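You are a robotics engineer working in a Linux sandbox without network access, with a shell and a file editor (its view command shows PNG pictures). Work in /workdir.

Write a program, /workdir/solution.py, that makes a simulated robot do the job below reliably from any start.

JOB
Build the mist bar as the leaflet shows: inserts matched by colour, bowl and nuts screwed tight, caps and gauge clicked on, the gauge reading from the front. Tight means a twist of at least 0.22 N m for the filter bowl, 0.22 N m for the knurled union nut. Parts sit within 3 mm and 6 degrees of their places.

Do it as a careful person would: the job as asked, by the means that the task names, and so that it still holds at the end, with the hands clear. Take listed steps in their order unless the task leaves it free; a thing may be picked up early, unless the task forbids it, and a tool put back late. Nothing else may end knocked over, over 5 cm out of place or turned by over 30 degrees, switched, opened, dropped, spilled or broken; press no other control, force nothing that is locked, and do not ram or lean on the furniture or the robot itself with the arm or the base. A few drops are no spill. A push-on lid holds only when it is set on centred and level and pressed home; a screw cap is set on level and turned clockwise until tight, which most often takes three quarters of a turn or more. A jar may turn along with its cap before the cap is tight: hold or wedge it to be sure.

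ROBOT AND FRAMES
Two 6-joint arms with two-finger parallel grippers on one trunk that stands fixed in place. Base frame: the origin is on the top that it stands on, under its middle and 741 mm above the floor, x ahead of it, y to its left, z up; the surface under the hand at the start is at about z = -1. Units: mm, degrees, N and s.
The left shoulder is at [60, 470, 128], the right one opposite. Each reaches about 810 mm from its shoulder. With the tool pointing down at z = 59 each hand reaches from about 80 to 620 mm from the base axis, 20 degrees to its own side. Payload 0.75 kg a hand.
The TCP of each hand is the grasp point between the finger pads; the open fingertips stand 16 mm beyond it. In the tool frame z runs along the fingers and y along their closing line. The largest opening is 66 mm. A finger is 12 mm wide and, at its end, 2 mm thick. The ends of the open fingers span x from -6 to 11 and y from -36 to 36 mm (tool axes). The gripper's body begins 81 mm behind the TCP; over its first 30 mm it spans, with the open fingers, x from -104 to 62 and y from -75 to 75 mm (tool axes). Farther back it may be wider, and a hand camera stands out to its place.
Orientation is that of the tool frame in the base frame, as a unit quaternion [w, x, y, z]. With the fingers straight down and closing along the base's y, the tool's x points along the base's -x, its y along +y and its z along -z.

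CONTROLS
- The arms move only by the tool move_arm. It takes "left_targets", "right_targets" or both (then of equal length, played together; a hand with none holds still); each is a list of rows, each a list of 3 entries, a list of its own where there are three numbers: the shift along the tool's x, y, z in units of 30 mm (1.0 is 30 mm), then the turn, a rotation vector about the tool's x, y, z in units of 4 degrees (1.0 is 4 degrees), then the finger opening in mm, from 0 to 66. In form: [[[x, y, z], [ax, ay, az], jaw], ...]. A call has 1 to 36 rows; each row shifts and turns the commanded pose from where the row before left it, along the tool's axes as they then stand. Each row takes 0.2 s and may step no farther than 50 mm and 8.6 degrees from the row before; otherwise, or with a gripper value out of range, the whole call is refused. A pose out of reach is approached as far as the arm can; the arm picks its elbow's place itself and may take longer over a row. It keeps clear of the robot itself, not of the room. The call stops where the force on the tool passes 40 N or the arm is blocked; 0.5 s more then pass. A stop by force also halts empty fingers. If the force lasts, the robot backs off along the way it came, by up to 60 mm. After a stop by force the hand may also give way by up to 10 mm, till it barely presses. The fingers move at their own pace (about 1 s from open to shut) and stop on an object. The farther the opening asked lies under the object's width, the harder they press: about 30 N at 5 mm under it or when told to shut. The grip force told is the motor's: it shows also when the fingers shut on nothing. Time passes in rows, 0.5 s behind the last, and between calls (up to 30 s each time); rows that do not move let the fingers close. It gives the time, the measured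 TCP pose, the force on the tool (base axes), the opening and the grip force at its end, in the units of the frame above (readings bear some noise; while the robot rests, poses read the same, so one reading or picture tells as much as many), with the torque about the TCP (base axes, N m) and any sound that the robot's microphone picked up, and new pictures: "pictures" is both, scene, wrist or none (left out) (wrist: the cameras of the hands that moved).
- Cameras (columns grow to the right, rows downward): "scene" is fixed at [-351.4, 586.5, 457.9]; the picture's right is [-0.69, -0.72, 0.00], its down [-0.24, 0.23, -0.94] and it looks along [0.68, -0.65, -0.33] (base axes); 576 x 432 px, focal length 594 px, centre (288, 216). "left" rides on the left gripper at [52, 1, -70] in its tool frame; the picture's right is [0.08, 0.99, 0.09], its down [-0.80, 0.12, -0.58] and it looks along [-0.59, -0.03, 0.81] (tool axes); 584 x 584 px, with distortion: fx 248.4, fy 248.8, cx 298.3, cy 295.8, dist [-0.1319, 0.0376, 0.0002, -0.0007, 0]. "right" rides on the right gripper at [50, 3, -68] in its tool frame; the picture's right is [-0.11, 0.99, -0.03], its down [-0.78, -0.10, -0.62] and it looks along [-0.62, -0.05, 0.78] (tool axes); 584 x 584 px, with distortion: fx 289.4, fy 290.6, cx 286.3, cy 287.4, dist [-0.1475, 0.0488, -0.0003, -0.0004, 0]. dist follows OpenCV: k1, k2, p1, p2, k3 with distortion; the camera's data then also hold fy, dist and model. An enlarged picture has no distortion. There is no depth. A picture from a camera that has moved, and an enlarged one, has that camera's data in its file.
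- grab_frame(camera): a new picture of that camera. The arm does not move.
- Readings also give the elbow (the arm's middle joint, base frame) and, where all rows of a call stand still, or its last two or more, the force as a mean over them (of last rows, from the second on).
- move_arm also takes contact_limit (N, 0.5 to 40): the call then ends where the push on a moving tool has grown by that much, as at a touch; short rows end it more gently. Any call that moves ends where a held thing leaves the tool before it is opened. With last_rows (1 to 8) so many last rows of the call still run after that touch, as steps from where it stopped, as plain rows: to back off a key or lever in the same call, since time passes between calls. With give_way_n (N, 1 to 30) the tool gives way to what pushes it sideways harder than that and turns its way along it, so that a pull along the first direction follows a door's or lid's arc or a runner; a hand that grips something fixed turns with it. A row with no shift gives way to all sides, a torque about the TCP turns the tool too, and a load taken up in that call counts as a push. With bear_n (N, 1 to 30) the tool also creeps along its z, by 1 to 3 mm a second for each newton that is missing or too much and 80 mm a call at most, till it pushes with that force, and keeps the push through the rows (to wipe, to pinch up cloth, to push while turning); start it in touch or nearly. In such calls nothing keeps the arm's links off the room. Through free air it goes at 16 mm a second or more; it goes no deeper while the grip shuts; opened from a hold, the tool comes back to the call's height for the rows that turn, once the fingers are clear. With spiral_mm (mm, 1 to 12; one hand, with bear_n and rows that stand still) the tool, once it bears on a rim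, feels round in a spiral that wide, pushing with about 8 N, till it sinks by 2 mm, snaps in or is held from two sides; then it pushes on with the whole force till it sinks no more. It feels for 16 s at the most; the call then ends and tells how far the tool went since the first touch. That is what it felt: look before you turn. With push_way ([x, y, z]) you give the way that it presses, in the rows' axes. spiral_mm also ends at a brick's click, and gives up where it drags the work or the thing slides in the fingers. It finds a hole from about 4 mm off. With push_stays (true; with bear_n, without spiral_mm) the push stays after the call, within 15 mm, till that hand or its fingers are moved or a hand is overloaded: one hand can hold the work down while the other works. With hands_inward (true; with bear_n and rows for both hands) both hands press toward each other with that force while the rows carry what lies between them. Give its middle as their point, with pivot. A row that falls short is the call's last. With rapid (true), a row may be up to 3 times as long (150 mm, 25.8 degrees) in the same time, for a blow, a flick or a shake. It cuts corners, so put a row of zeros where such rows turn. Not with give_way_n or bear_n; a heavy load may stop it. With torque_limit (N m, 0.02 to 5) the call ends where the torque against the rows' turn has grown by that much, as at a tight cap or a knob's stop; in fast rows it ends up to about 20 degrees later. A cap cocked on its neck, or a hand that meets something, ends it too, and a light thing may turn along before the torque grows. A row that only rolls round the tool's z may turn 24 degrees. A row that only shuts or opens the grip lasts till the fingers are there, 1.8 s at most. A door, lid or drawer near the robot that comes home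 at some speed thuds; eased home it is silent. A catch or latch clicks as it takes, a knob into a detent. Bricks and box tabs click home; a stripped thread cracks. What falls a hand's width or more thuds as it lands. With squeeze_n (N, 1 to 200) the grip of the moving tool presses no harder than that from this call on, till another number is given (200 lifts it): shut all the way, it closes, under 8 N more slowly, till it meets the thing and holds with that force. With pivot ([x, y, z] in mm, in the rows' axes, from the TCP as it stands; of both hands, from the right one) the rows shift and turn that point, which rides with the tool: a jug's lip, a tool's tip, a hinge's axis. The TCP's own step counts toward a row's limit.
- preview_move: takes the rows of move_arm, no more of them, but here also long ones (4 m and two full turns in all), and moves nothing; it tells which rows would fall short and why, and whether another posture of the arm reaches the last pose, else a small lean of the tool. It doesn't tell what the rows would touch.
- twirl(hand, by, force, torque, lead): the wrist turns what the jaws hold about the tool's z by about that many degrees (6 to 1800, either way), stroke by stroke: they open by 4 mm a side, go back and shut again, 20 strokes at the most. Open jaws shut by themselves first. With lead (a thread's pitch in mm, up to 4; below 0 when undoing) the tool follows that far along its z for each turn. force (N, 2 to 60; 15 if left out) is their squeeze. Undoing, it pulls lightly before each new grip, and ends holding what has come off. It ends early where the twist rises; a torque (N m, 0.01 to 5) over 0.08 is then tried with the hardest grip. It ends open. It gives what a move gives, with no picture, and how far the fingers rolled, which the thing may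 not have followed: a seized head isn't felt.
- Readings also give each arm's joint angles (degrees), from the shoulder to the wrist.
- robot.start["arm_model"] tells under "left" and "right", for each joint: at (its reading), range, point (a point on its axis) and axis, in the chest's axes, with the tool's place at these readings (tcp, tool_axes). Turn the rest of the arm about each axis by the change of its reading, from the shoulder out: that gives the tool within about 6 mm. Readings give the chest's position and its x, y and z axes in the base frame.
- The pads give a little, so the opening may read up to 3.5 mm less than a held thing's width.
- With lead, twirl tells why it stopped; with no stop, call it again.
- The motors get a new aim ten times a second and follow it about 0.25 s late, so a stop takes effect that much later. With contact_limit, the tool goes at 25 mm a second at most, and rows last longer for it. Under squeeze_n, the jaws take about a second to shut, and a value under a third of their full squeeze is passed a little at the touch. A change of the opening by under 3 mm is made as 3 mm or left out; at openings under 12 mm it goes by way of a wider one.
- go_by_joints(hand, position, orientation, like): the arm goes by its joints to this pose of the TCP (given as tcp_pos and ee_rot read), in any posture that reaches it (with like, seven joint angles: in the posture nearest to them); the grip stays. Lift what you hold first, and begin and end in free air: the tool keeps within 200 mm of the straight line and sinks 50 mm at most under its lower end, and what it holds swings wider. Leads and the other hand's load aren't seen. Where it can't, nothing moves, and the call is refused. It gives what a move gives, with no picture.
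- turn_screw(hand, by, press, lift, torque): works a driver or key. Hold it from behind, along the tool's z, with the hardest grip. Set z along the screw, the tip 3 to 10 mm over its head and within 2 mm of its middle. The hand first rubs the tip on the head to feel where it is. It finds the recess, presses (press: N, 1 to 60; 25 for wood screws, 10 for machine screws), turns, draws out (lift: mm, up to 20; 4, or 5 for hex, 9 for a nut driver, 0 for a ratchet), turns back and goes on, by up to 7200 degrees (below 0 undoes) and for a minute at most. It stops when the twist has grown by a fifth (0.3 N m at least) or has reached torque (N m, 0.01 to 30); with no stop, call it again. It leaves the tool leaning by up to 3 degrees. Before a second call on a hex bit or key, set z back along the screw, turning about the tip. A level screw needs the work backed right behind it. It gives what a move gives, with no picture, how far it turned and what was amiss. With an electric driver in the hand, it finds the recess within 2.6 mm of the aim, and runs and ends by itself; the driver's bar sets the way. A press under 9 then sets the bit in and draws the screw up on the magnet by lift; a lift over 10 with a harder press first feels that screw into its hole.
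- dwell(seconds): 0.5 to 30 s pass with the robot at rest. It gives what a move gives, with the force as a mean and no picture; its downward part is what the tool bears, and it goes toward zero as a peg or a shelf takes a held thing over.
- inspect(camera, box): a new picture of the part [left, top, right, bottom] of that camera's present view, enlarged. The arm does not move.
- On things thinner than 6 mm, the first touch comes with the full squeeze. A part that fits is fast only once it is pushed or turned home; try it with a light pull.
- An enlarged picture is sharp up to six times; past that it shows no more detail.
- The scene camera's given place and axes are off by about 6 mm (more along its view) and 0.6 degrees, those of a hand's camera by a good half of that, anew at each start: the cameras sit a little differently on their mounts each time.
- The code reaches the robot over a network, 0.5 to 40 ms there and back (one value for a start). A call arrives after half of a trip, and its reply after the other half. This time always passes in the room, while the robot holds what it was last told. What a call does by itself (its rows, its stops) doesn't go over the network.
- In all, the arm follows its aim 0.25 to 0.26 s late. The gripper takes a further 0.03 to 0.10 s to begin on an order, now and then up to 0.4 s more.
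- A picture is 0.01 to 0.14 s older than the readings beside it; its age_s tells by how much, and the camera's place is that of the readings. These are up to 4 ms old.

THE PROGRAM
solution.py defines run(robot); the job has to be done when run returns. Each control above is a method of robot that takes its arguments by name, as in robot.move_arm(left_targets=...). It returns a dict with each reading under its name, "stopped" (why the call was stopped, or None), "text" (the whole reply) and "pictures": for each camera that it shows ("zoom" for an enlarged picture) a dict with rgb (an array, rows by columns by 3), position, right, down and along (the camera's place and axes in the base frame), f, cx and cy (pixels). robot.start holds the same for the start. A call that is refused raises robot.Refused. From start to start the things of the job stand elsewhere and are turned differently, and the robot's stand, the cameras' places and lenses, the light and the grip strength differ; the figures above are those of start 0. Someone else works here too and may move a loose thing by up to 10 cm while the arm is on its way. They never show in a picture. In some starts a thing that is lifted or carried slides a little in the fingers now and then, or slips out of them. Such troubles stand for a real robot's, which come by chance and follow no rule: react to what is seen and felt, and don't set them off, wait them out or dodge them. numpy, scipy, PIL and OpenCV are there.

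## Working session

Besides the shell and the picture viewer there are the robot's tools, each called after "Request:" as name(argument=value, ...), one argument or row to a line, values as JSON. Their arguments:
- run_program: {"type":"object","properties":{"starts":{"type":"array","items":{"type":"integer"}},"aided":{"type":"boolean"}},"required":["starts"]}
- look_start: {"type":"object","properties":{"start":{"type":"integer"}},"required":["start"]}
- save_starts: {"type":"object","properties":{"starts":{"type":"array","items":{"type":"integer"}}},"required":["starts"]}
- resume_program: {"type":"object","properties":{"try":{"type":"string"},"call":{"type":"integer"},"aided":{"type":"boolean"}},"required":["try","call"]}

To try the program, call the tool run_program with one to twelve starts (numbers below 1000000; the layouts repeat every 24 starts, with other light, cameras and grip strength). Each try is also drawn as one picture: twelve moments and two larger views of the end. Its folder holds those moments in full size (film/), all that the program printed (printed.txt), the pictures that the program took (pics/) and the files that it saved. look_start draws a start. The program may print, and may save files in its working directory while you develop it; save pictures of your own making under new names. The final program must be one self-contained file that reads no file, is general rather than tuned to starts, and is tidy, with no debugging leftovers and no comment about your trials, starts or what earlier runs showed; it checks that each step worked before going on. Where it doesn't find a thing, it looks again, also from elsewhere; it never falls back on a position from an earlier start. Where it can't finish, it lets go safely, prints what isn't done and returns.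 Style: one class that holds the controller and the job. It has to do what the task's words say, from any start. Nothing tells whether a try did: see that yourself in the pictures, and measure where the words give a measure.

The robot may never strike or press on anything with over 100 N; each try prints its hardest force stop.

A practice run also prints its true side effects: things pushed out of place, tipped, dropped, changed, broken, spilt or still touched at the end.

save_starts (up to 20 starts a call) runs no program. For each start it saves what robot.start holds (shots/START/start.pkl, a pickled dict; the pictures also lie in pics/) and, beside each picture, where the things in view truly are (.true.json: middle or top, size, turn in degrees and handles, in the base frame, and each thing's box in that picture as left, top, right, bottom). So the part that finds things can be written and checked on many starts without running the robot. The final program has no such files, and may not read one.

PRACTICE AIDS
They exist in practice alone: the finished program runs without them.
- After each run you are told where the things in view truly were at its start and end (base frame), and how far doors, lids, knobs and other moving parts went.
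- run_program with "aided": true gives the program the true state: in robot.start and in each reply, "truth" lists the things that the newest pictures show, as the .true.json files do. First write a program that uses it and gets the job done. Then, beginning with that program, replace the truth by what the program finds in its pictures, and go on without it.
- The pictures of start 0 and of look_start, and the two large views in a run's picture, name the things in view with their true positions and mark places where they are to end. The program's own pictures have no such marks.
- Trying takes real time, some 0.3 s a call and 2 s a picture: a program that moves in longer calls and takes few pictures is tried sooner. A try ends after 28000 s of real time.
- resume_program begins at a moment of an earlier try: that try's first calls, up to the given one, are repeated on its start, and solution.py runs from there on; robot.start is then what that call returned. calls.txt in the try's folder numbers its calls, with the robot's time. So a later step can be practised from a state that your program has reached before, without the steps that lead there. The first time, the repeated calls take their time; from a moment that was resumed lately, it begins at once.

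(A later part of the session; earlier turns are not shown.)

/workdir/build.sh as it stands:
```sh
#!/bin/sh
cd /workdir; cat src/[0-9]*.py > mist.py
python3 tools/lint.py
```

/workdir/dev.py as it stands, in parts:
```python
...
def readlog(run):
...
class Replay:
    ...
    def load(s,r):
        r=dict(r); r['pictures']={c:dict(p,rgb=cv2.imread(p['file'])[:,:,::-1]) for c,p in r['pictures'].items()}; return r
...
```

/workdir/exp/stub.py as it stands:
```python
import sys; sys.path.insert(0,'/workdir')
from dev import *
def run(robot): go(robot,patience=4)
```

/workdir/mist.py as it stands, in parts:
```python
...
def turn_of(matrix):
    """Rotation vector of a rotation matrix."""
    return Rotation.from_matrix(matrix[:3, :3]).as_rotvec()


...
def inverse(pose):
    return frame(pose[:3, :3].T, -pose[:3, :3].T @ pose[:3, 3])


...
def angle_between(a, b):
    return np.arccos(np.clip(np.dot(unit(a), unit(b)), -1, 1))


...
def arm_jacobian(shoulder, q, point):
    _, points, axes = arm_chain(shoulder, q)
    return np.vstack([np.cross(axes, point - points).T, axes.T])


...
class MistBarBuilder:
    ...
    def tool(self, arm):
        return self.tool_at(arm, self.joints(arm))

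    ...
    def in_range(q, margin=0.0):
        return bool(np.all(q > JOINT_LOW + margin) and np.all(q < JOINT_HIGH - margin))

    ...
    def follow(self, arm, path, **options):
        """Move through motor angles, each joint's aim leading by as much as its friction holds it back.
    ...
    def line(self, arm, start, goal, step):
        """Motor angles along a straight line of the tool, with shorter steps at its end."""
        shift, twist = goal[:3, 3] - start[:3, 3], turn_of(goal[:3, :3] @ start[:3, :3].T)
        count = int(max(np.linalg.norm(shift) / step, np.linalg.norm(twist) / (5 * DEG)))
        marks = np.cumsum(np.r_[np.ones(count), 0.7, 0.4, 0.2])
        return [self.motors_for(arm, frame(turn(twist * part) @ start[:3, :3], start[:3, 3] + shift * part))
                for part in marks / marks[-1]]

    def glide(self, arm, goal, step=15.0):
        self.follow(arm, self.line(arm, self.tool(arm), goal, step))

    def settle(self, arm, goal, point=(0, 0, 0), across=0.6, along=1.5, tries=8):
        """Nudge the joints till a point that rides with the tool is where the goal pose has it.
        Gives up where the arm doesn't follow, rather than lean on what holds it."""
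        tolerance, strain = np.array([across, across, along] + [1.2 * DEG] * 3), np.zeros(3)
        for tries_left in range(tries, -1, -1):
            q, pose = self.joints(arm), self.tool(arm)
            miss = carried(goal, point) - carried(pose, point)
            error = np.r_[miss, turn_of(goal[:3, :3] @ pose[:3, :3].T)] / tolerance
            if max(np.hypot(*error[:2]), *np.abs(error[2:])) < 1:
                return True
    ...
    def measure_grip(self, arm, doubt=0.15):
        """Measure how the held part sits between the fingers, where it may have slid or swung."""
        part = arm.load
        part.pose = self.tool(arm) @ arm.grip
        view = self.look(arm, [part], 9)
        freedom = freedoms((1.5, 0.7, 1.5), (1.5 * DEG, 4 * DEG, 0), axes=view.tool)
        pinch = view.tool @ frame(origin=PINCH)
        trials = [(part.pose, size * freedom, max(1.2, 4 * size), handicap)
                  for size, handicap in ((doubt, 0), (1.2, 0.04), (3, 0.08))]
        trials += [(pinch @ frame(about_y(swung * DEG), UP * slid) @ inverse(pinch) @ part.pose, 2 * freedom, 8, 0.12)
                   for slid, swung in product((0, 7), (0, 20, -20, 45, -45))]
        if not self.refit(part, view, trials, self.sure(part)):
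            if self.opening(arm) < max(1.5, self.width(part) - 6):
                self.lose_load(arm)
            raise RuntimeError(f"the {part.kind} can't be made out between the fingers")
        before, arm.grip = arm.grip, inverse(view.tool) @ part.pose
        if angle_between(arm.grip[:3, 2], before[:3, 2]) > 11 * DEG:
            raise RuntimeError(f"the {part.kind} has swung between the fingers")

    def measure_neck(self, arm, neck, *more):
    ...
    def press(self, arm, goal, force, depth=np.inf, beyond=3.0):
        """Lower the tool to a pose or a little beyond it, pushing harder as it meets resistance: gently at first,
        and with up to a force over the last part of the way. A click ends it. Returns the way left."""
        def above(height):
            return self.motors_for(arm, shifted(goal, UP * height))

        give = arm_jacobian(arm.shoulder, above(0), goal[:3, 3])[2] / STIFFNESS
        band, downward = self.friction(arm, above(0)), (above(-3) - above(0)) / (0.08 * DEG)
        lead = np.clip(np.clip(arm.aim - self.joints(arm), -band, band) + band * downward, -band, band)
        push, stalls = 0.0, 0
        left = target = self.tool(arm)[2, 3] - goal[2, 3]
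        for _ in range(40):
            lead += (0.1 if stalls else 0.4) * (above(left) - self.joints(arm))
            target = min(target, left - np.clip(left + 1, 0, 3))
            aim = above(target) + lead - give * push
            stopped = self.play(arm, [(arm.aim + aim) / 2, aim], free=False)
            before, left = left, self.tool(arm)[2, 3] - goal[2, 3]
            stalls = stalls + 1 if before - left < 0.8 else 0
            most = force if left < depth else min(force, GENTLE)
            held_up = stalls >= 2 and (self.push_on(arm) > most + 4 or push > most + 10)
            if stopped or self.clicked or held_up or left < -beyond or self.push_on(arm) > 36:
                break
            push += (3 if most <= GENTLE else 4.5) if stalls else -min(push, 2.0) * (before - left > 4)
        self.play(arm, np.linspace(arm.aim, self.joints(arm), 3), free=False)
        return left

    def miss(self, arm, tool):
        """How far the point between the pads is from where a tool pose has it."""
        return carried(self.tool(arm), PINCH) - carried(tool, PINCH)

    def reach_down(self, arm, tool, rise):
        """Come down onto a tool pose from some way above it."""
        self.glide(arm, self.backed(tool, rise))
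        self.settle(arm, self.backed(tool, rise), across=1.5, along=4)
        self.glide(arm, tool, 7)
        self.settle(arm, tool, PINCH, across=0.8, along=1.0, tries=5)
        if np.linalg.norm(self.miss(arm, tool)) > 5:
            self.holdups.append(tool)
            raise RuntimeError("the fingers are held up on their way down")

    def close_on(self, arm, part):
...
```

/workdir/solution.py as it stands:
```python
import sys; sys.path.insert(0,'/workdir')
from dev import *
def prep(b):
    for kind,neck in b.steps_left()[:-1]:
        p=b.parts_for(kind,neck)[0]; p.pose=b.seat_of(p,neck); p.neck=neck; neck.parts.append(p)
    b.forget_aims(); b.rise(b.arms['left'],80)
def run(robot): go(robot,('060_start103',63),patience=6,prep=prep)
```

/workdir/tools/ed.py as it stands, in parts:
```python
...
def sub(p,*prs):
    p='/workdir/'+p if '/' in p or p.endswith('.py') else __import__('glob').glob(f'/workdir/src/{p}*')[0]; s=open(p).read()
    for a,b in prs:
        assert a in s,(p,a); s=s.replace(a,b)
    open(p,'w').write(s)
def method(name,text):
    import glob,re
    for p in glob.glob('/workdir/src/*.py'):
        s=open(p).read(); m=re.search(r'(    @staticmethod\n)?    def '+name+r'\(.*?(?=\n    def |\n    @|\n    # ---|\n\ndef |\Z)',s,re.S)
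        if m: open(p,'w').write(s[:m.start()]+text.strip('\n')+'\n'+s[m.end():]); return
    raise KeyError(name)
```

```bash
cd /workdir && cat tools/calls.py | head -40; cat dev.py | sed -n 1,200p | cut -c1-200
```

```text
"""calls.py run a-b : true tool pose per call"""
import sys; sys.path.insert(0,'/workdir')
from dev import *
run='/workdir/runs/'+sys.argv[1]; lo,hi=map(int,sys.argv[2].split('-'))
L=readlog(run); b=MistBarBuilder.__new__(MistBarBuilder); load_state(b,run+'/end.pkl')
for n,name,kw,r in L:
    if lo<=n<=hi and 'clock' in r and name=='move_arm':
        h='left' if 'left_targets' in kw else 'right'; a=b.arms[h]; b.reading=r; T=b.tool(a); rows=kw[h+'_targets']
        print(n,h[0],len(rows),'cmd',F(T[:3,:3]@np.sum([x[0] for x in rows],0)*30),'jaw',round(rows[-1][2],1),'| tip',F(carried(T,(3,0,12))),'lean',F(T[:2,2]/DEG),'F',F(r[h+'_force'],0),'o',r[h+'_opening'],r[h+'_gripper_force'],r.get('heard') or '',(r.get('stopped') or '')[:60])
"""development wrapper: logging, state saving, offline replay"""
import os
os.environ['OPENBLAS_NUM_THREADS']='1'; os.environ['OMP_NUM_THREADS']='1'
import pickle, time, glob, json, sys
from mist import *
np.set_printoptions(precision=2,suppress=True,linewidth=200)
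_out=[None]
def P(*a):
    if _out[0] is None: _out[0]=open('out.txt','w')
    print(*a,file=_out[0]); _out[0].flush()
class Logged:
    def __init__(s,robot):
        s._r=robot; s.start=robot.start; s.Refused=robot.Refused; s.f=open('log.pkl','wb'); s.n=0; s.rec('start',{},robot.start)
    def rec(s,name,kw,r):
        d={k:v for k,v in r.items() if k!='pictures'}
        d['pictures']={c:{k:v for k,v in p.items() if k!='rgb'} for c,p in r.get('pictures',{}).items()}
        pickle.dump((s.n,name,kw,d),s.f); s.f.flush()
    def __getattr__(s,name):
        def f(**kw):
            s.n+=1
            try: r=getattr(s._r,name)(**kw)
            except s.Refused as e:
                s.rec(name,kw,{'refused':str(e)}); raise
            s.rec(name,kw,r); return r
        return f
def readlog(run):
    L=[];f=open(run+'/log.pkl','rb')
    while True:
        try: L.append(pickle.load(f))
        except Exception: break
    cnt={}
    for n,name,kw,r in L:
        for c,p in r.get('pictures',{}).items():
            if c not in cnt: cnt[c]=iter(sorted(glob.glob(f'{run}/pics/*_{c}.png'),key=lambda x:int(os.path.basename(x).split('_')[0])))
            p['file']=next(cnt[c],None)
    return L
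class Diverged(BaseException): pass
class Replay:
    class Refused(Exception): pass
    def __init__(s,run,strict=False):
        s.L=readlog(run); s.n=0; s.start=s.load(s.L[0][3]); s.strict=strict
    def load(s,r):
        r=dict(r); r['pictures']={c:dict(p,rgb=cv2.imread(p['file'])[:,:,::-1]) for c,p in r['pictures'].items()}; return r
    def __getattr__(s,name):
        def f(**kw):
            s.n+=1
            if s.n>=len(s.L) or s.L[s.n][1]!=name: raise Diverged(s.n)
            if 'refused' in s.L[s.n][3]: raise s.Refused(s.L[s.n][3]['refused'])
            return s.load(s.L[s.n][3])
        return f
def fits(run):
    run='/workdir/runs/'+run; f={n:r['pictures']['zoom']['file'] for n,_,_,r in readlog(run) if 'zoom' in r.get('pictures',{})}; h=open(run+'/fits/all.pkl','rb')
    while True:
        try: r=pickle.load(h)
        except EOFError: return
        r.load=lambda r=r:setattr(r.view,'rgb',np.ascontiguousarray(cv2.imread(f[r.n])[:,:,::-1])) or r.view; yield r
def truth(start):
    T={}
    for c in('scene','left','right'):
        for t in json.load(open(f'/workdir/shots/{start%24}/pics/000_{c}.true.json'))['things']: T[t['name'],tuple(t['centre'])]=t
    return list(T.values())
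def save_state(b,path,views=False):
    d={k:v for k,v in b.__dict__.items() if k not in('robot','reading','cells') and not callable(v)}
    if not views: d['survey_views']=[]; d['matches']={}
    pickle.dump(d,open(path,'wb'))
def load_state(b,path):
    b.holdups=[]
    b.__dict__.update(pickle.load(open(path,'rb'))); b.cells=PLAN_CORNER+CELL*np.dstack(np.meshgrid(*map(np.arange,PLAN_SIZE)))
    if getattr(b,'boards',0): b.on_boards=b.floor(np.dstack([b.cells,b.cells[...,0]*0]))>b.table
def extra(r): return {k:v for k,v in r.items() if not k.startswith(('left_','right_','chest','left joints','right joints')) and k not in('text','pictures','truth','clock') and v is not None}
def resumed(robot,state,cls=None):
    b=(cls or MistBarBuilder).__new__(cls or MistBarBuilder); b.robot=Logged(robot); b.dice=np.random.default_rng(0).standard_normal((2000,7)); load_state(b,state)
    b.call('dwell',seconds=0.5)
    return b
def cube(c,r): return np.array(c)+np.array([[1,0,0],[-1,0,0],[0,1,0],[0,-1,0],[0,0,1],[0,0,-1]])*r*1.2
def F(v,d=1): return ','.join(f'{x:.{d}f}' for x in np.ravel(v))
class Traced(MistBarBuilder):
    def p(s,*a): P(s.robot.n,*a)
    def fit(s,things,views,freedom,reaches=(6.,2.),hiding=()):
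        who=sys._getframe(1).f_code.co_name; t=things[0]; m=s.middle(t); ax=t.pose[:3,2].copy()
        sc=super().fit(things,views,freedom,reaches,hiding)
        s.last_scores.append(sc)
        if who not in('take_stock','find_bar','weigh','refit','score'): s.report(who,things,views,hiding,m,ax,sc)
        return sc
    last_scores=[]
    def refit(s,t,view,trials,*a):
        who=sys._getframe(1).f_code.co_name.replace('fit_on_neck','fitted'); m=s.middle(t); ax=t.pose[:3,2].copy(); Traced.last_scores=[]
        ok=super().refit(t,view,trials,*a); L=s.last_scores; k=int(np.argmax([a-b[3] for a,b in zip(L,trials)]))
        s.report(who,[t],[view],s.neighbours(t),m,ax,L[k],f'#{k} [{F(L[:3],2)}'+(f' {max(L[3:]):.2f}' if L[3:] else '')+']'+('' if ok else ' NO')); return ok
    def report(s,who,things,views,hiding,m,ax,sc,more=''):
            t=things[0]
            v=views[-1]; R=v.tool[:3,:3]
            s.p(' ',who.replace('measure_',''),t.kind,f'{sc:.2f} d',F((s.middle(t)-m)@R),'r',F(np.cross(ax,t.pose[:3,2])@R[:,:2]/DEG),'at',F(t.pose[:3,3]),more)
            sys.path.insert(0,'/workdir/tools'); from draw import draw
            os.makedirs('fits',exist_ok=True); k=0
            while os.path.exists(f'fits/{s.robot.n}_{k}.jpg'): k+=1
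            cv2.imwrite(f'fits/{s.robot.n}_{k}.jpg',draw(s,v,things,hiding,size=300,margin=1.5))
            lite=lambda T:[Record(kind=t.kind,pose=t.pose.copy(),tone=getattr(t,'tone',None)) for t in T]
            pickle.dump(Record(n=s.robot.n,who=who,scale=s.scale,score=sc,things=lite(things),hiding=lite(hiding),view=Record(**{a:b for a,b in vars(v).items() if a in('pose','tool','jaw','focal','cen
    def call(s,control,**kw):
        r=super().call(control,**kw)
        if r.get('stopped') or r.get('heard'): s.p('  !',str(r.get('stopped'))[:90],r.get('heard'))
        if s.trail is not None: s.trail.append(s.watch())
        return r
    trail=None
    def press(s,arm,goal,*a,**k):
        s.watch=lambda:f'{s.tool(arm)[2,3]-goal[2,3]:.1f}/{s.push_on(arm):.0f}'; s.trail=[s.watch()]
        try: return super().press(arm,goal,*a,**k)
        finally: s.p('  press',' '.join(s.trail),'xy',F(s.tool(arm)[:2,3]-goal[:2,3])); s.trail=None
    def stroke(s,arm,part,neck,tilt,spins,drags):
        q=s.joints(arm)[5]; s.watch=lambda:((s.joints(arm)[5]-q)/DEG,s.twist_on(arm,part),np.linalg.norm((carried(s.tool(arm),PINCH)-neck.pose[:3,3])[:2]),s.opening(arm)); s.trail=[s.watch()]
        spin,most=super().stroke(arm,part,neck,tilt,spins,drags); T=np.array(s.trail); s.trail=None
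        if most>.15 or spin>spins[1]+2*DEG: s.p('  tighten',' '.join(f'{a:.0f}/{t:.2f}' for a,t,_,_ in T[-14:]),f'drift {T[:,2].max():.1f} o {T[0,3]}>{T[-1,3]} drag {np.median(drags):.2f}')
        return spin,most
    def settle(s,arm,goal,point=(0,0,0),**kw):
        ok=super().settle(arm,goal,point,**kw)
        if not ok: s.p('  unsettled',sys._getframe(1).f_code.co_name,F(carried(s.tool(arm),point)-carried(goal,point)),F(turn_of(s.tool(arm)@inverse(goal))/DEG),'F',F(s.reading[arm.name+'_force'],0))
        return ok
    def close_on(s,arm,part,*a):
        try: return super().close_on(arm,part,*a)
        finally:
            if sys._getframe(1).f_code.co_name=='pick': s.p('  shut',f'{s.opening(arm)-s.width(part):.1f}',s.reading[arm.name+'_gripper_force'])
    def plan_move(s,part,neck):
        t=time.process_time(); m=super().plan_move(part,neck)
        s.p('  plan',m.arm.name,f'{wrapped(np.arctan2(m.grip[0,2],m.grip[2,2])-np.pi)/DEG:.0f}','' if m.last else F(m.goal[:3,3],0),f'{time.process_time()-t:.0f}s'); return m
    def read_needle(s,view,g):
        a=g.pose[:3,0].copy(); ok=super().read_needle(view,g); s.p('  needle',ok,f'{np.cross(a,g.pose[:3,0])[2]/DEG:.1f} off {np.cross(s.seat_of(g,s.necks[1])[:3,0],g.pose[:3,0])[2]/DEG:.1f}'); return
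    def plan_strokes(s,*a):
        r=super().plan_strokes(*a); s.p('  strokes',r[0].name,r[1],F(r[2]/DEG,0)); return r
    def take_stock(s,*a):
        parts=s.parts; miss=[p for p in parts if p.pose is None]; super().take_stock(*a)
        s.p('stock',len(miss),'missing',[p.kind for p in parts if p.pose is None],[f'{p.kind} {F(s.middle(p),0)} t{np.arccos(p.pose[2,2].clip(-1,1))/DEG:.0f}' for p in miss if p.pose is not None and (
    def survey(s):
        super().survey(); s.p('survey scale',f'{s.scale:.3f} table {s.table:.1f} necks',F(s.necks[0].pose[:3,3]),F(s.necks[4].pose[:3,3]),[k.tone for k in s.necks[2:]],f'{time.time()-s.t0:.0f}s')
    until=0
    def do_step(s,kind,neck):
        if len(s.steps_left())<=s.until: save_state(s,f's{s.robot.n}.pkl'); raise Halt()
        save_state(s,f's{s.robot.n}.pkl'); s.p('STEP',kind,[k is neck for k in s.necks].index(True),f'{time.time()-s.t0:.0f}s')
        try: return super().do_step(kind,neck)
        except Exception as e:
            s.p('SETBACK',repr(e)); s.fails+=1
            if type(e) not in(RuntimeError,LookupError): P(0,'TRACE',__import__('traceback').format_exc()[-700:].replace('\n',' | ')); raise Halt()
            if s.fails>s.patience: raise Halt()
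            raise
    def recover(s,kind,neck):
        save_state(s,f's{s.robot.n}.pkl')
        try: super().recover(kind,neck); s.p('recovered',[p.kind for p in neck.parts])
        except Exception as e:
            s.p('SETBACK',repr(e),'in recover'); s.fails+=1
            if type(e) not in(RuntimeError,LookupError): P(0,'TRACE',__import__('traceback').format_exc()[-700:].replace('\n',' | ')); raise Halt()
            if s.fails>s.patience: raise Halt()
            raise
class Halt(BaseException): pass
def revive(robot,run,call):
    b=Traced.__new__(Traced); b.robot=Logged(robot); b.reading=robot.start; b.t0=time.time(); b.patience=99; b.fails=0
    load_state(b,f'/workdir/runs/{run}/s{call}.pkl'); b.robot.n=call; b.survey=lambda:None; b.clicked=False
    if 'clock' not in b.reading: b.call('dwell',seconds=0.5)
    return b
def near_truth(b,arm,place,r=40):
    T=b.robot.grab_frame(camera=arm.name).get('truth'); T=T if isinstance(T,list) else sum(T.values(),[])
    return ' '.join(f"{t['name'].split()[-1]}:{F(t['centre'],0)}" for t in T if 'centre' in t and np.linalg.norm(np.array(t['centre'][:2])-place[:2])<r)
def go(robot,resume=None,patience=99,prep=None,until=0):
    b=revive(robot,*resume) if resume else Traced(Logged(robot))
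    b.t0=time.time(); b.patience=patience; b.fails=0
    b.until=until
    if prep: prep(b)
    try: b.build()
    except Halt: pass
    finally: b.p('END',len(b.steps_left()) if b.necks else '-',f'{time.time()-b.t0:.0f}s clock',b.reading['clock']); save_state(b,'end.pkl')
class Clumsy(Traced):
    """opens the fingers on the way, to practise picking things up again"""
    drops=(); pending=False; open_from=None
    def screw(s,*a): pass
    def pick(s,part,move):
        super().pick(part,move)
        if part.kind in s.drops and move.last: s.drops.remove(part.kind); s.pending=True
    def rows_for(s,arm,aims):
        rows=super().rows_for(arm,aims)
        if s.open_from is not None:
            for r in rows[s.open_from:]: r[2]=min(66.,s.width(arm.load)+10)
        return rows
    def play(s,arm,aims,*a,**k):
        if s.pending and arm.load and len(aims)>6:
            s.pending=False; s.open_from=1+s.robot.n%3; super().play(arm,aims[:s.open_from+3],*a,**k); s.open_from=None
            s.p('  ! DROP',arm.load.kind,F(s.tool(arm)[:3,3],0)); s.lose_load(arm)
        return super().play(arm,aims,*a,**k)
def clumsy(robot,drops=None,resume=None,patience=14,until=0):
    b=revive(robot,*resume) if resume else Clumsy(Logged(robot)); b.__class__=Clumsy
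    b.t0=time.time(); b.patience=patience; b.fails=0; b.until=until
    if drops is not None: b.drops=list(drops)
    try: b.build()
    except Halt: pass
    finally: b.p('END',len(b.steps_left()) if b.necks else '-',f'{time.time()-b.t0:.0f}s clock',b.reading['clock']); save_state(b,'end.pkl')
```

```bash
cd /workdir && python3 - <<'E'
from dev import *
L=readlog('/workdir/runs/062_start103')
for n,name,kw,r in L:
    if 113<=n<=119 and 'clock' in r: print(n,r['left_joint angles'])
s=pickle.load(open('shots/0/start.pkl','rb'))
print(s['arm_model']['left']['range'])
E
cat tools/ed.py; cat tools/res.sh
```

```text
113 [44.0, 39.1, 0.0, 52.4, 48.1, 100.8, -101.6]
114 [44.1, 39.7, 0.0, 71.9, 44.9, 86.9, -116.9]
116 [61.0, 14.6, 0.0, 122.1, 169.0, 3.8, -169.4]
117 [53.3, 13.1, 0.0, 123.2, 173.4, 22.3, -170.9]
118 [58.2, 9.9, 0.0, 123.2, 176.2, 7.3, -169.3]
119 [55.0, 7.9, 0.0, 124.1, 67.6, 30.7, -41.5]
[[-175.0, 175.0], [-104.0, 70.0], [0.0, 0.0], [2.0, 178.0], [-175.0, 175.0], [-105.0, 126.0], [-175.0, 175.0]]
import subprocess,atexit; atexit.register(lambda:subprocess.run('/workdir/build.sh'))
def sub(p,*prs):
    p='/workdir/'+p if '/' in p or p.endswith('.py') else __import__('glob').glob(f'/workdir/src/{p}*')[0]; s=open(p).read()
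    for a,b in prs:
        assert a in s,(p,a); s=s.replace(a,b)
    open(p,'w').write(s)
def method(name,text):
    import glob,re
    for p in glob.glob('/workdir/src/*.py'):
        s=open(p).read(); m=re.search(r'(    @staticmethod\n)?    def '+name+r'\(.*?(?=\n    def |\n    @|\n    # ---|\n\ndef |\Z)',s,re.S)
        if m: open(p,'w').write(s[:m.start()]+text.strip('\n')+'\n'+s[m.end():]); return
    raise KeyError(name)
#!/bin/sh
# res.sh RUN CALL [patience] : solution.py that resumes;  res.sh : plain stub
cd /workdir
if [ -z "$1" ]; then cp exp/stub.py solution.py; else
printf "import sys; sys.path.insert(0,'/workdir')\nfrom dev import *\ndef run(robot): go(robot,('$1',$2),patience=${3:-4},until=${4:-0})\n" > solution.py; fi
```

```bash
cd /workdir && python3 - <<'E'
import sys; sys.path.insert(0,'tools')
from ed import *
method('glide','''
    def glide(self, arm, goal, step=15.0):
        path = self.line(arm, self.tool(arm), goal, step)
        if not all(self.in_range(q, -6 * DEG) for q in path):
            self.held_up(arm, goal)
        self.follow(arm, path)

    def held_up(self, arm, pose):
        """Remember a pose that a hand didn't get to, so that the next try is made another way."""
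        self.holdups.append(pose)
        raise RuntimeError(f"the {arm.name} hand is held up on its way")
''')
sub('80',('''            self.holdups.append(tool)
            raise RuntimeError("the fingers are held up on their way down")
''','''            self.held_up(arm, tool)
'''),
('''        if angle_between(arm.grip[:3, 2], before[:3, 2]) > 11 * DEG:
            raise RuntimeError(f"the {part.kind} has swung between the fingers")
''','''        if np.linalg.norm(turn_of(inverse(before) @ arm.grip)) > 11 * DEG:
            raise RuntimeError(f"the {part.kind} doesn't sit between the fingers as planned")
'''),
('''        give = arm_jacobian(''','''        if np.linalg.norm(self.miss(arm, goal)[:2]) > 8:
            self.held_up(arm, goal)
        give = arm_jacobian('''),
('held_up = stalls','blocked = stalls'),('or held_up or','or blocked or'))
E
```

```text
(no output)
```

Request:
resume_program(
  try="059_start103",
  call=1371,
)

```text
start 103: the program ran to its end; ended at 1871 s after 116 calls; force stops 0; side effects: none; picture: runs/063_start103/film.png
truly, at the start (base frame, mm): filter seal middle [232.0, 440.0, 23.0], turned -88.0 degrees; filter screen middle [123.0, 130.0, 28.0], turned 130.0 degrees; flow insert middle [62.0, -212.0, 23.0], turned -56.0 degrees; riser tube middle [387.0, -180.0, 33.0], turned 7.0 degrees; flow insert middle [119.0, -109.0, 23.0], turned -173.0 degrees; riser tube middle [319.0, -6.0, 33.0], turned -88.0 degrees; flow insert middle [90.0, -160.0, 23.0], turned -146.0 degrees; riser tube middle [178.0, -379.0, 33.0], turned 179.0 degrees; filter bowl middle [317.0, 418.0, 32.0], turned 92.0 degrees; pressure gauge middle [331.0, 281.0, 18.0], turned 14.0 degrees; knurled union nut middle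 [238.0, -158.0, 19.0], turned 111.0 degrees; mist cap middle [164.0, -147.0, 19.0], turned 2.0 degrees; knurled union nut middle [186.0, -207.0, 19.0], turned 158.0 degrees; mist cap middle [128.0, -189.0, 19.0], turned -56.0 degrees; knurled union nut middle [163.0, -276.0, 19.0], turned -99.0 degrees; mist cap middle [111.0, -251.0, 19.0], turned 80.0 degrees
truly, at the end (base frame, mm): filter seal middle [191.0, 190.0, 52.0], turned -108.0 degrees; riser tube middle [187.0, 2.0, 98.0], turned 27.0 degrees; riser tube middle [187.0, 63.0, 98.0], turned -114.0 degrees; riser tube middle [185.0, -59.0, 98.0], turned -153.0 degrees; filter bowl middle [191.0, 190.0, 85.0], turned 121.0 degrees; pressure gauge middle [189.0, 124.0, 69.0], turned -91.0 degrees; knurled union nut middle [188.0, 63.0, 63.0], turned -50.0 degrees; mist cap middle [185.0, -59.0, 133.0], turned 26.0 degrees; knurled union nut middle [185.0, -59.0, 63.0], turned 136.0 degrees; mist cap middle [187.0, 2.0, 133.0], turned -62.0 degrees; knurled union nut middle [187.0, 2.0, 63.0], turned -103.0 degrees; mist cap middle [187.0, 63.0, 133.0], turned -36.0 degrees; filter parts board middle [275.0, 402.0, 14.0], turned -91.0 degrees
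Setback: the gauge isn't where it was seen
Setback: the gauge doesn't sit between the fingers as planned
The mist bar is built.
```

```bash
cd /workdir && tail -42 runs/063_start103/out.txt | cut -c1-170 | grep -v "needle False"; cp mist.py solution.py; cp mist.py state/mist_064.py
```

```text
75   confirm gauge 0.54 d -0.1,-0.0,1.5 r 0.3,-0.2 at 415.3,280.7,33.4 #17 [0.29,0.08,0.16 0.54]
75 stock 1 missing [] ['gauge 415,281,15 t180']
75   plan left -135 400,303,18 16s
77   locate gauge 0.45 d -1.1,1.2,-1.5 r -0.1,-0.1 at 414.1,280.8,35.2 #0 [0.45,0.06]
82   shut -2.0 31.5
84   grip gauge 0.39 d 0.5,0.7,-1.6 r 0.1,0.3 at 413.2,279.9,80.8 #0 [0.39,0.39,0.39]
86   grip gauge 0.34 d 0.1,0.1,-0.1 r -0.0,0.3 at 399.3,304.3,53.4 #0 [0.34,0.34,0.34 0.34]
93   press 6.9/3 4.5/3 2.3/4 0.3/4 0.2/5 0.2/7 0.3/-1 xy -0.8,-0.6
95   plan left 48 296,36,-2 8s
98   locate gauge 0.40 d -0.7,4.1,-1.4 r -0.1,0.3 at 398.0,306.6,19.1 #0 [0.40,0.09]
104   shut -2.2 30.7
106   grip gauge 0.49 d -0.8,0.8,0.8 r -0.0,0.1 at 399.1,306.6,61.2 #0 [0.49,0.48,0.48]
109   needle True -46.5 off -19.0
109   grip gauge 0.54 d -0.0,-0.0,-0.0 r 0.0,-0.1 at 294.6,37.4,31.5 #0 [0.54,0.54,0.54]
109 SETBACK RuntimeError("the gauge doesn't sit between the fingers as planned")
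123   press 18.7/3 16.2/2 13.6/3 10.4/2 8.3/4 5.1/3 1.9/2 1.0/2 0.9/3 0.5/6 0.3/12 0.4/0 xy 0.2,-0.7
125 recovered []
125 STEP gauge 1 136s
125   plan left 0  0s
128   needle True -0.5 off -15.7
128   locate gauge 0.43 d -0.4,1.7,2.3 r 0.3,-0.2 at 318.8,168.0,-3.4 #0 [0.43,0.25]
133   shut -2.2 30.6
135   needle True -1.4 off -14.3
135   grip gauge 0.65 d 1.2,1.2,-1.9 r -0.9,-0.1 at 318.0,165.9,43.7 #0 [0.65,0.64,0.65]
137   neck socket 0.55 d 0.2,0.7,1.6 r 0.0,0.0 at 187.4,124.2,-1.1 
138   needle True -0.0 off 0.7
138   grip gauge 0.60 d 0.0,0.0,0.0 r 0.0,0.0 at 167.9,97.2,152.7 #0 [0.60,0.60,0.60]
141   needle True -0.0 off -0.1
141   grip gauge 0.55 d 0.0,0.0,0.0 r 0.0,0.0 at 188.0,124.2,64.9 #0 [0.55,0.55,0.55]
156   press 12.7/-0 9.6/3 7.1/5 4.9/2 2.0/2 0.7/5 0.7/8 0.7/11 0.6/14 0.4/17 0.4/20 0.8/-3 xy -0.3,-0.1
160   needle True 0.1 off -0.1
160   fitted gauge 0.59 d -0.1,0.1,0.3 r 0.2,-0.3 at 187.0,123.8,50.8 #0 [0.59,0.59]
173   ! None snap
174   press 5.7/0 3.1/3 1.1/4 0.3/8 0.3/9 0.2/14 0.1/17 -0.8/17 -0.7/2 xy -1.0,-0.1
177   needle True 0.1 off 0.0
177   fitted gauge 0.61 d -0.3,0.1,0.9 r 0.3,-0.2 at 186.7,123.5,49.4 #0 [0.61,0.61]
179 END 0 200s clock 1870.9
```

Request:
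run_program(
  starts=[108,109,110,111,112,113,114,115],
)

```text
start 108: the program ran to its end; ended at 1514 s after 1191 calls; force stops 1, the hardest at 51 N; side effects: none; picture: runs/064_start108/film.png
truly, at the start (base frame, mm): filter seal middle [126.0, -321.0, 15.0], turned -64.0 degrees; filter screen middle [-91.0, -267.0, 21.0], turned -97.0 degrees; flow insert middle [307.0, 195.0, 15.0], turned 94.0 degrees; riser tube middle [246.0, -44.0, 26.0], turned -113.0 degrees; flow insert middle [260.0, 95.0, 15.0], turned 168.0 degrees; riser tube middle [79.0, 35.0, 26.0], turned -121.0 degrees; flow insert middle [305.0, 159.0, 15.0], turned -42.0 degrees; riser tube middle [88.0, 244.0, 26.0], turned 121.0 degrees; filter bowl middle [76.0, -271.0, 25.0], turned 51.0 degrees; pressure gauge middle [19.0, -168.0, 10.0], turned -90.0 degrees; knurled union nut middle [175.0, 144.0, 11.0], turned 160.0 degrees; mist cap middle [225.0, 117.0, 12.0], turned 2.0 degrees; knurled union nut middle [210.0, 206.0, 11.0], turned 66.0 degrees; mist cap middle [258.0, 185.0, 12.0], turned 118.0 degrees; knurled union nut middle [217.0, 266.0, 11.0], turned -34.0 degrees; mist cap middle [282.0, 242.0, 12.0], turned -34.0 degrees
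truly, at the end (base frame, mm): filter seal middle [91.0, -162.0, 45.0], turned -18.0 degrees; flow insert middle [122.0, -39.0, 56.0], turned 72.0 degrees; riser tube middle [122.0, -39.0, 91.0], turned -124.0 degrees; flow insert middle [137.0, 20.0, 56.0], turned 146.0 degrees; riser tube middle [137.0, 20.0, 91.0], turned 145.0 degrees; flow insert middle [152.0, 79.0, 56.0], turned -61.0 degrees; riser tube middle [151.0, 79.0, 91.0], turned 128.0 degrees; filter bowl middle [92.0, -162.0, 78.0], turned -165.0 degrees; pressure gauge middle [108.0, -98.0, 61.0], turned 76.0 degrees; knurled union nut middle [151.0, 79.0, 55.0], turned 56.0 degrees; mist cap middle [122.0, -39.0, 125.0], turned -46.0 degrees; knurled union nut middle [122.0, -39.0, 55.0], turned 59.0 degrees; mist cap middle [151.0, 79.0, 125.0], turned 145.0 degrees; knurled union nut middle [137.0, 20.0, 55.0], turned -45.0 degrees; mist cap middle [137.0, 20.0, 125.0], turned -13.0 degrees; outlet parts board middle [228.0, 191.0, 2.0], turned 67.0 degrees
Setback: the right hand is held up on its way
Setback: the seal isn't felt between the fingers
A bowl is tight at 0.68 N m.
A nut is tight at 0.34 N m.
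A nut is tight at 0.36 N m.
A nut is tight at 0.40 N m.
Setback: the cap isn't where it was seen
The mist bar is built.

start 109: the program ran to its end; ended at 1711 s after 1297 calls; force stops 0; side effects: none; picture: runs/064_start109/film.png
truly, at the start (base frame, mm): filter seal middle [296.0, 354.0, 16.0], turned -20.0 degrees; filter screen middle [163.0, 111.0, 4.0], turned -96.0 degrees; flow insert middle [81.0, -279.0, 16.0], turned 92.0 degrees; riser tube middle [362.0, -220.0, 28.0], turned 95.0 degrees; flow insert middle [116.0, -160.0, 16.0], turned 159.0 degrees; riser tube middle [417.0, -174.0, 28.0], turned -123.0 degrees; flow insert middle [99.0, -220.0, 16.0], turned 0.0 degrees; riser tube middle [104.0, -305.0, 11.0], turned 159.0 degrees; filter bowl middle [384.0, 463.0, 16.0], turned 75.0 degrees; pressure gauge middle [334.0, 240.0, 30.0], turned -97.0 degrees; knurled union nut middle [234.0, -206.0, 12.0], turned -31.0 degrees; mist cap middle [171.0, -163.0, 13.0], turned -81.0 degrees; knurled union nut middle [217.0, -265.0, 12.0], turned -45.0 degrees; mist cap middle [145.0, -234.0, 13.0], turned 15.0 degrees; knurled union nut middle [205.0, -316.0, 12.0], turned -29.0 degrees; mist cap middle [157.0, -290.0, 13.0], turned 93.0 degrees
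truly, at the end (base frame, mm): filter seal middle [262.0, 160.0, 47.0], turned -51.0 degrees; riser tube middle [219.0, -35.0, 96.0], turned 124.0 degrees; riser tube middle [233.0, 28.0, 96.0], turned -121.0 degrees; riser tube middle [205.0, -98.0, 96.0], turned 9.0 degrees; filter bowl middle [263.0, 160.0, 83.0], turned 144.0 degrees; pressure gauge middle [247.0, 91.0, 65.0], turned -103.0 degrees; knurled union nut middle [233.0, 28.0, 59.0], turned 9.0 degrees; mist cap middle [219.0, -35.0, 133.0], turned -129.0 degrees; knurled union nut middle [219.0, -35.0, 59.0], turned -15.0 degrees; mist cap middle [233.0, 28.0, 133.0], turned -134.0 degrees; knurled union nut middle [205.0, -98.0, 59.0], turned 20.0 degrees; mist cap middle [205.0, -98.0, 133.0], turned 115.0 degrees; filter parts board middle [318.0, 298.0, 7.0], turned -116.0 degrees; thumb nut middle [384.0, 798.0, 101.0], turned -103.0 degrees; outlet parts board middle [184.0, -244.0, 2.0], turned -106.0 degrees
A bowl is tight at 0.58 N m.
A nut is tight at 0.41 N m.
A nut is tight at 0.40 N m.
A nut is tight at 0.41 N m.
The mist bar is built.

start 110: the program ran to its end; ended at 1768 s after 1435 calls; force stops 0; side effects: none; picture: runs/064_start110/film.png
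truly, at the start (base frame, mm): filter seal middle [227.0, 398.0, 23.0], turned 3.0 degrees; filter screen middle [94.0, 91.0, 30.0], turned 156.0 degrees; flow insert middle [109.0, -285.0, 23.0], turned -72.0 degrees; riser tube middle [372.0, -441.0, 35.0], turned -178.0 degrees; flow insert middle [186.0, -163.0, 23.0], turned 31.0 degrees; riser tube middle [378.0, 51.0, 35.0], turned -10.0 degrees; flow insert middle [134.0, -229.0, 23.0], turned -81.0 degrees; riser tube middle [445.0, -160.0, 35.0], turned 28.0 degrees; filter bowl middle [336.0, 421.0, 28.0], turned 107.0 degrees; pressure gauge middle [248.0, 257.0, 28.0], turned 76.0 degrees; knurled union nut middle [273.0, -230.0, 19.0], turned 5.0 degrees; mist cap middle [218.0, -203.0, 20.0], turned -66.0 degrees; knurled union nut middle [239.0, -269.0, 19.0], turned -151.0 degrees; mist cap middle [191.0, -262.0, 20.0], turned 125.0 degrees; knurled union nut middle [208.0, -326.0, 19.0], turned 12.0 degrees; mist cap middle [155.0, -311.0, 20.0], turned -138.0 degrees
truly, at the end (base frame, mm): filter seal middle [277.0, 168.0, 54.0], turned -6.0 degrees; riser tube middle [268.0, -93.0, 103.0], turned -163.0 degrees; riser tube middle [272.0, 34.0, 103.0], turned -29.0 degrees; riser tube middle [270.0, -29.0, 103.0], turned 43.0 degrees; filter bowl middle [277.0, 169.0, 89.0], turned 119.0 degrees; pressure gauge middle [275.0, 99.0, 72.0], turned -91.0 degrees; knurled union nut middle [268.0, -93.0, 66.0], turned -83.0 degrees; mist cap middle [268.0, -93.0, 139.0], turned -52.0 degrees; knurled union nut middle [270.0, -29.0, 66.0], turned 175.0 degrees; mist cap middle [270.0, -29.0, 139.0], turned 108.0 degrees; knurled union nut middle [272.0, 35.0, 66.0], turned 152.0 degrees;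 mist cap middle [272.0, 34.0, 139.0], turned 74.0 degrees; filter parts board middle [247.0, 343.0, 14.0], turned -119.0 degrees; outlet parts board middle [214.0, -266.0, 9.0], turned -115.0 degrees
A bowl is tight at 0.49 N m.
A nut is tight at 0.39 N m.
A nut is tight at 0.41 N m.
A nut is tight at 0.37 N m.
The mist bar is built.

start 111: the program ran to its end; ended at 1394 s after 1119 calls; force stops 0; side effects: none; picture: runs/064_start111/film.png
truly, at the start (base frame, mm): filter seal middle [232.0, 331.0, 24.0], turned -71.0 degrees; filter screen middle [389.0, 87.0, 30.0], turned 58.0 degrees; flow insert middle [323.0, -346.0, 24.0], turned 177.0 degrees; riser tube middle [349.0, -72.0, 35.0], turned 168.0 degrees; flow insert middle [309.0, -245.0, 24.0], turned -91.0 degrees; riser tube middle [178.0, -71.0, 35.0], turned 31.0 degrees; flow insert middle [342.0, -259.0, 24.0], turned -156.0 degrees; riser tube middle [239.0, -204.0, 35.0], turned -161.0 degrees; filter bowl middle [309.0, 324.0, 40.0], turned -41.0 degrees; pressure gauge middle [311.0, 245.0, 37.0], turned -151.0 degrees; knurled union nut middle [420.0, -214.0, 20.0], turned 3.0 degrees; mist cap middle [368.0, -208.0, 20.0], turned -177.0 degrees; knurled union nut middle [425.0, -280.0, 20.0], turned -64.0 degrees; mist cap middle [376.0, -267.0, 20.0], turned -73.0 degrees; knurled union nut middle [436.0, -347.0, 20.0], turned 142.0 degrees; mist cap middle [368.0, -350.0, 20.0], turned 13.0 degrees
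truly, at the end (base frame, mm): filter seal middle [270.0, 130.0, 54.0], turned -101.0 degrees; filter screen middle [270.0, 130.0, 81.0], turned 55.0 degrees; riser tube middle [277.0, -64.0, 102.0], turned -170.0 degrees; riser tube middle [274.0, -1.0, 102.0], turned 23.0 degrees; flow insert middle [279.0, -127.0, 67.0], turned -132.0 degrees; riser tube middle [279.0, -127.0, 102.0], turned -165.0 degrees; filter bowl middle [270.0, 130.0, 89.0], turned 11.0 degrees; pressure gauge middle [272.0, 62.0, 72.0], turned -88.0 degrees; knurled union nut middle [274.0, -1.0, 66.0], turned -67.0 degrees; mist cap middle [274.0, -1.0, 139.0], turned -171.0 degrees; knurled union nut middle [277.0, -64.0, 66.0], turned 167.0 degrees; mist cap middle [277.0, -64.0, 138.0], turned -47.0 degrees; knurled union nut middle [279.0, -127.0, 66.0], turned 73.0 degrees; mist cap middle [279.0, -127.0, 138.0], turned 90.0 degrees; filter parts board middle [273.0, 289.0, 15.0], turned -93.0 degrees; outlet parts board middle [404.0, -278.0, 10.0], turned -85.0 degrees
A bowl is tight at 0.76 N m.
A nut is tight at 0.40 N m.
A nut is tight at 0.41 N m.
A nut is tight at 0.40 N m.
The mist bar is built.

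start 112: the program ran to its end; ended at 1398 s after 1092 calls; force stops 0; side effects: none; picture: runs/064_start112/film.png
truly, at the start (base frame, mm): filter seal middle [216.0, 402.0, 16.0], turned 55.0 degrees; filter screen middle [383.0, 48.0, 21.0], turned -143.0 degrees; flow insert middle [163.0, -299.0, 16.0], turned 143.0 degrees; riser tube middle [43.0, -279.0, 26.0], turned -139.0 degrees; flow insert middle [162.0, -203.0, 16.0], turned -90.0 degrees; riser tube middle [331.0, 55.0, 26.0], turned -42.0 degrees; flow insert middle [171.0, -244.0, 16.0], turned -80.0 degrees; riser tube middle [535.0, -252.0, 26.0], turned 13.0 degrees; filter bowl middle [289.0, 386.0, 31.0], turned -15.0 degrees; pressure gauge middle [220.0, 244.0, 11.0], turned 43.0 degrees; knurled union nut middle [271.0, -202.0, 12.0], turned -31.0 degrees; mist cap middle [232.0, -205.0, 13.0], turned 166.0 degrees; knurled union nut middle [286.0, -253.0, 12.0], turned -84.0 degrees; mist cap middle [220.0, -238.0, 13.0], turned -100.0 degrees; knurled union nut middle [273.0, -314.0, 12.0], turned 81.0 degrees; mist cap middle [208.0, -289.0, 13.0], turned -107.0 degrees
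truly, at the end (base frame, mm): filter seal middle [290.0, 143.0, 44.0], turned 57.0 degrees; filter screen middle [290.0, 143.0, 68.0], turned -148.0 degrees; riser tube middle [249.0, -89.0, 87.0], turned 162.0 degrees; riser tube middle [269.0, 24.0, 87.0], turned -54.0 degrees; riser tube middle [258.0, -32.0, 87.0], turned 172.0 degrees; filter bowl middle [290.0, 143.0, 75.0], turned 46.0 degrees; pressure gauge middle [279.0, 81.0, 60.0], turned -100.0 degrees; knurled union nut middle [259.0, -32.0, 54.0], turned -83.0 degrees; mist cap middle [269.0, 24.0, 120.0], turned 62.0 degrees; knurled union nut middle [269.0, 24.0, 54.0], turned 58.0 degrees; mist cap middle [249.0, -89.0, 120.0], turned -166.0 degrees; knurled union nut middle [249.0, -89.0, 54.0], turned 40.0 degrees; mist cap middle [258.0, -32.0, 120.0], turned -132.0 degrees; filter parts board middle [239.0, 353.0, 8.0], turned -114.0 degrees; thumb nut middle [387.0, 797.0, 105.0], turned -100.0 degrees; outlet parts board middle [249.0, -255.0, 3.0], turned -98.0 degrees
A bowl is tight at 0.55 N m.
Setback: the right hand is held up on its way
Setback: the nut isn't where it was seen
A nut is tight at 0.38 N m.
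A nut is tight at 0.40 N m.
A nut is tight at 0.39 N m.
The mist bar is built.

start 113: the program ran to its end; ended at 1456 s after 1148 calls; force stops 0; side effects: none; picture: runs/064_start113/film.png
truly, at the start (base frame, mm): filter seal middle [198.0, 341.0, 18.0], turned 122.0 degrees; filter screen middle [141.0, 229.0, 35.0], turned -72.0 degrees; flow insert middle [133.0, -309.0, 18.0], turned 16.0 degrees; riser tube middle [334.0, -6.0, 30.0], turned 140.0 degrees; flow insert middle [168.0, -197.0, 18.0], turned -50.0 degrees; riser tube middle [351.0, -438.0, 30.0], turned 0.0 degrees; flow insert middle [157.0, -260.0, 18.0], turned -22.0 degrees; riser tube middle [137.0, -98.0, 30.0], turned -144.0 degrees; filter bowl middle [290.0, 358.0, 29.0], turned -168.0 degrees; pressure gauge middle [266.0, 238.0, 32.0], turned -2.0 degrees; knurled union nut middle [297.0, -210.0, 14.0], turned -6.0 degrees; mist cap middle [233.0, -229.0, 15.0], turned -76.0 degrees; knurled union nut middle [277.0, -270.0, 14.0], turned -152.0 degrees; mist cap middle [210.0, -279.0, 15.0], turned 24.0 degrees; knurled union nut middle [252.0, -349.0, 14.0], turned 176.0 degrees; mist cap middle [195.0, -326.0, 15.0], turned 90.0 degrees
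truly, at the end (base frame, mm): filter seal middle [230.0, 128.0, 50.0], turned 100.0 degrees; riser tube middle [223.0, -11.0, 100.0], turned 137.0 degrees; riser tube middle [216.0, -143.0, 100.0], turned 46.0 degrees; riser tube middle [220.0, -77.0, 100.0], turned -158.0 degrees; filter bowl middle [230.0, 128.0, 87.0], turned 72.0 degrees; pressure gauge middle [226.0, 55.0, 69.0], turned -93.0 degrees; knurled union nut middle [223.0, -11.0, 62.0], turned 180.0 degrees; mist cap middle [223.0, -11.0, 138.0], turned -118.0 degrees; knurled union nut middle [219.0, -77.0, 62.0], turned 48.0 degrees; mist cap middle [216.0, -143.0, 138.0], turned 28.0 degrees; knurled union nut middle [216.0, -143.0, 62.0], turned 34.0 degrees; mist cap middle [220.0, -77.0, 138.0], turned 81.0 degrees; thumb nut middle [244.0, 775.0, 100.0], turned -93.0 degrees; filter parts board middle [233.0, 290.0, 9.0], turned -101.0 degrees; outlet parts board middle [246.0, -276.0, 4.0], turned -100.0 degrees; pump cover middle [247.0, 830.0, 82.0], turned -93.0 degrees
A bowl is tight at 0.50 N m.
A nut is tight at 0.47 N m.
A nut is tight at 0.43 N m.
A nut is tight at 0.41 N m.
The mist bar is built.

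start 114: the program ran to its end; ended at 1636 s after 1339 calls; force stops 0; side effects: none; picture: runs/064_start114/film.png
truly, at the start (base frame, mm): filter seal middle [433.0, 313.0, 25.0], turned -157.0 degrees; filter screen middle [415.0, 24.0, 31.0], turned 80.0 degrees; flow insert middle [238.0, -425.0, 25.0], turned -137.0 degrees; riser tube middle [411.0, -161.0, 37.0], turned -10.0 degrees; flow insert middle [241.0, -299.0, 25.0], turned 18.0 degrees; riser tube middle [166.0, -228.0, 37.0], turned -180.0 degrees; flow insert middle [223.0, -353.0, 25.0], turned 144.0 degrees; riser tube middle [309.0, -192.0, 9.0], turned -175.0 degrees; filter bowl middle [477.0, 246.0, 42.0], turned -178.0 degrees; pressure gauge middle [410.0, 193.0, 39.0], turned -152.0 degrees; knurled union nut middle [355.0, -300.0, 21.0], turned 71.0 degrees; mist cap middle [294.0, -290.0, 21.0], turned -58.0 degrees; knurled union nut middle [362.0, -375.0, 21.0], turned -102.0 degrees; mist cap middle [290.0, -356.0, 21.0], turned -128.0 degrees; knurled union nut middle [343.0, -425.0, 21.0], turned 70.0 degrees; mist cap middle [295.0, -436.0, 21.0], turned -1.0 degrees
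truly, at the end (base frame, mm): filter seal middle [297.0, 92.0, 56.0], turned 166.0 degrees; filter screen middle [296.0, 92.0, 84.0], turned -132.0 degrees; riser tube middle [281.0, -44.0, 106.0], turned 4.0 degrees; flow insert middle [274.0, -108.0, 69.0], turned 35.0 degrees; riser tube middle [266.0, -173.0, 106.0], turned 159.0 degrees; riser tube middle [274.0, -108.0, 106.0], turned 41.0 degrees; filter bowl middle [297.0, 92.0, 92.0], turned -107.0 degrees; pressure gauge middle [288.0, 21.0, 74.0], turned -96.0 degrees; knurled union nut middle [281.0, -44.0, 68.0], turned 3.0 degrees; mist cap middle [281.0, -44.0, 143.0], turned -36.0 degrees; knurled union nut middle [273.0, -108.0, 68.0], turned -155.0 degrees; mist cap middle [274.0, -108.0, 143.0], turned -99.0 degrees; knurled union nut middle [266.0, -173.0, 68.0], turned 27.0 degrees; mist cap middle [266.0, -173.0, 143.0], turned 47.0 degrees; outlet parts board middle [329.0, -364.0, 11.0], turned -91.0 degrees; thumb nut middle [352.0, 739.0, 106.0], turned -97.0 degrees
A bowl is tight at 0.43 N m.
A nut is tight at 0.38 N m.
A nut is tight at 0.41 N m.
A nut is tight at 0.38 N m.
The mist bar is built.

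start 115: the program ran to its end; ended at 1643 s after 1263 calls; force stops 0; side effects: none; picture: runs/064_start115/film.png
truly, at the start (base frame, mm): filter seal middle [330.0, 315.0, 23.0], turned -44.0 degrees; filter screen middle [350.0, 27.0, 29.0], turned -157.0 degrees; flow insert middle [197.0, -275.0, 23.0], turned 8.0 degrees; riser tube middle [281.0, -22.0, 7.0], turned -65.0 degrees; flow insert middle [203.0, -150.0, 23.0], turned 34.0 degrees; riser tube middle [126.0, 32.0, 34.0], turned -133.0 degrees; flow insert middle [200.0, -213.0, 23.0], turned 154.0 degrees; riser tube middle [53.0, -205.0, 34.0], turned -14.0 degrees; filter bowl middle [290.0, 510.0, 23.0], turned 66.0 degrees; pressure gauge middle [337.0, 193.0, 37.0], turned -113.0 degrees; knurled union nut middle [318.0, -150.0, 19.0], turned -146.0 degrees; mist cap middle [268.0, -147.0, 19.0], turned 127.0 degrees; knurled union nut middle [325.0, -212.0, 19.0], turned -95.0 degrees; mist cap middle [260.0, -204.0, 19.0], turned 165.0 degrees; knurled union nut middle [324.0, -270.0, 19.0], turned 163.0 degrees; mist cap middle [256.0, -287.0, 19.0], turned 81.0 degrees
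truly, at the end (base frame, mm): filter seal middle [212.0, 190.0, 54.0], turned -76.0 degrees; filter screen middle [212.0, 190.0, 82.0], turned -155.0 degrees; riser tube middle [205.0, -11.0, 104.0], turned 145.0 degrees; flow insert middle [205.0, -11.0, 67.0], turned 43.0 degrees; riser tube middle [208.0, 53.0, 104.0], turned -123.0 degrees; flow insert middle [203.0, -76.0, 67.0], turned 166.0 degrees; riser tube middle [203.0, -77.0, 104.0], turned -35.0 degrees; filter bowl middle [213.0, 190.0, 90.0], turned 22.0 degrees; pressure gauge middle [210.0, 119.0, 72.0], turned -92.0 degrees; knurled union nut middle [208.0, 54.0, 66.0], turned -97.0 degrees; mist cap middle [208.0, 53.0, 141.0], turned -59.0 degrees; knurled union nut middle [205.0, -11.0, 66.0], turned 114.0 degrees; mist cap middle [205.0, -11.0, 141.0], turned -172.0 degrees; knurled union nut middle [203.0, -76.0, 66.0], turned 3.0 degrees; mist cap middle [203.0, -77.0, 141.0], turned 113.0 degrees; filter parts board middle [335.0, 254.0, 13.0], turned -132.0 degrees
Setback: the bowl isn't where it was seen
A bowl is tight at 0.38 N m.
A nut is tight at 0.38 N m.
A nut is tight at 0.43 N m.
A nut is tight at 0.45 N m.
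The mist bar is built.
```

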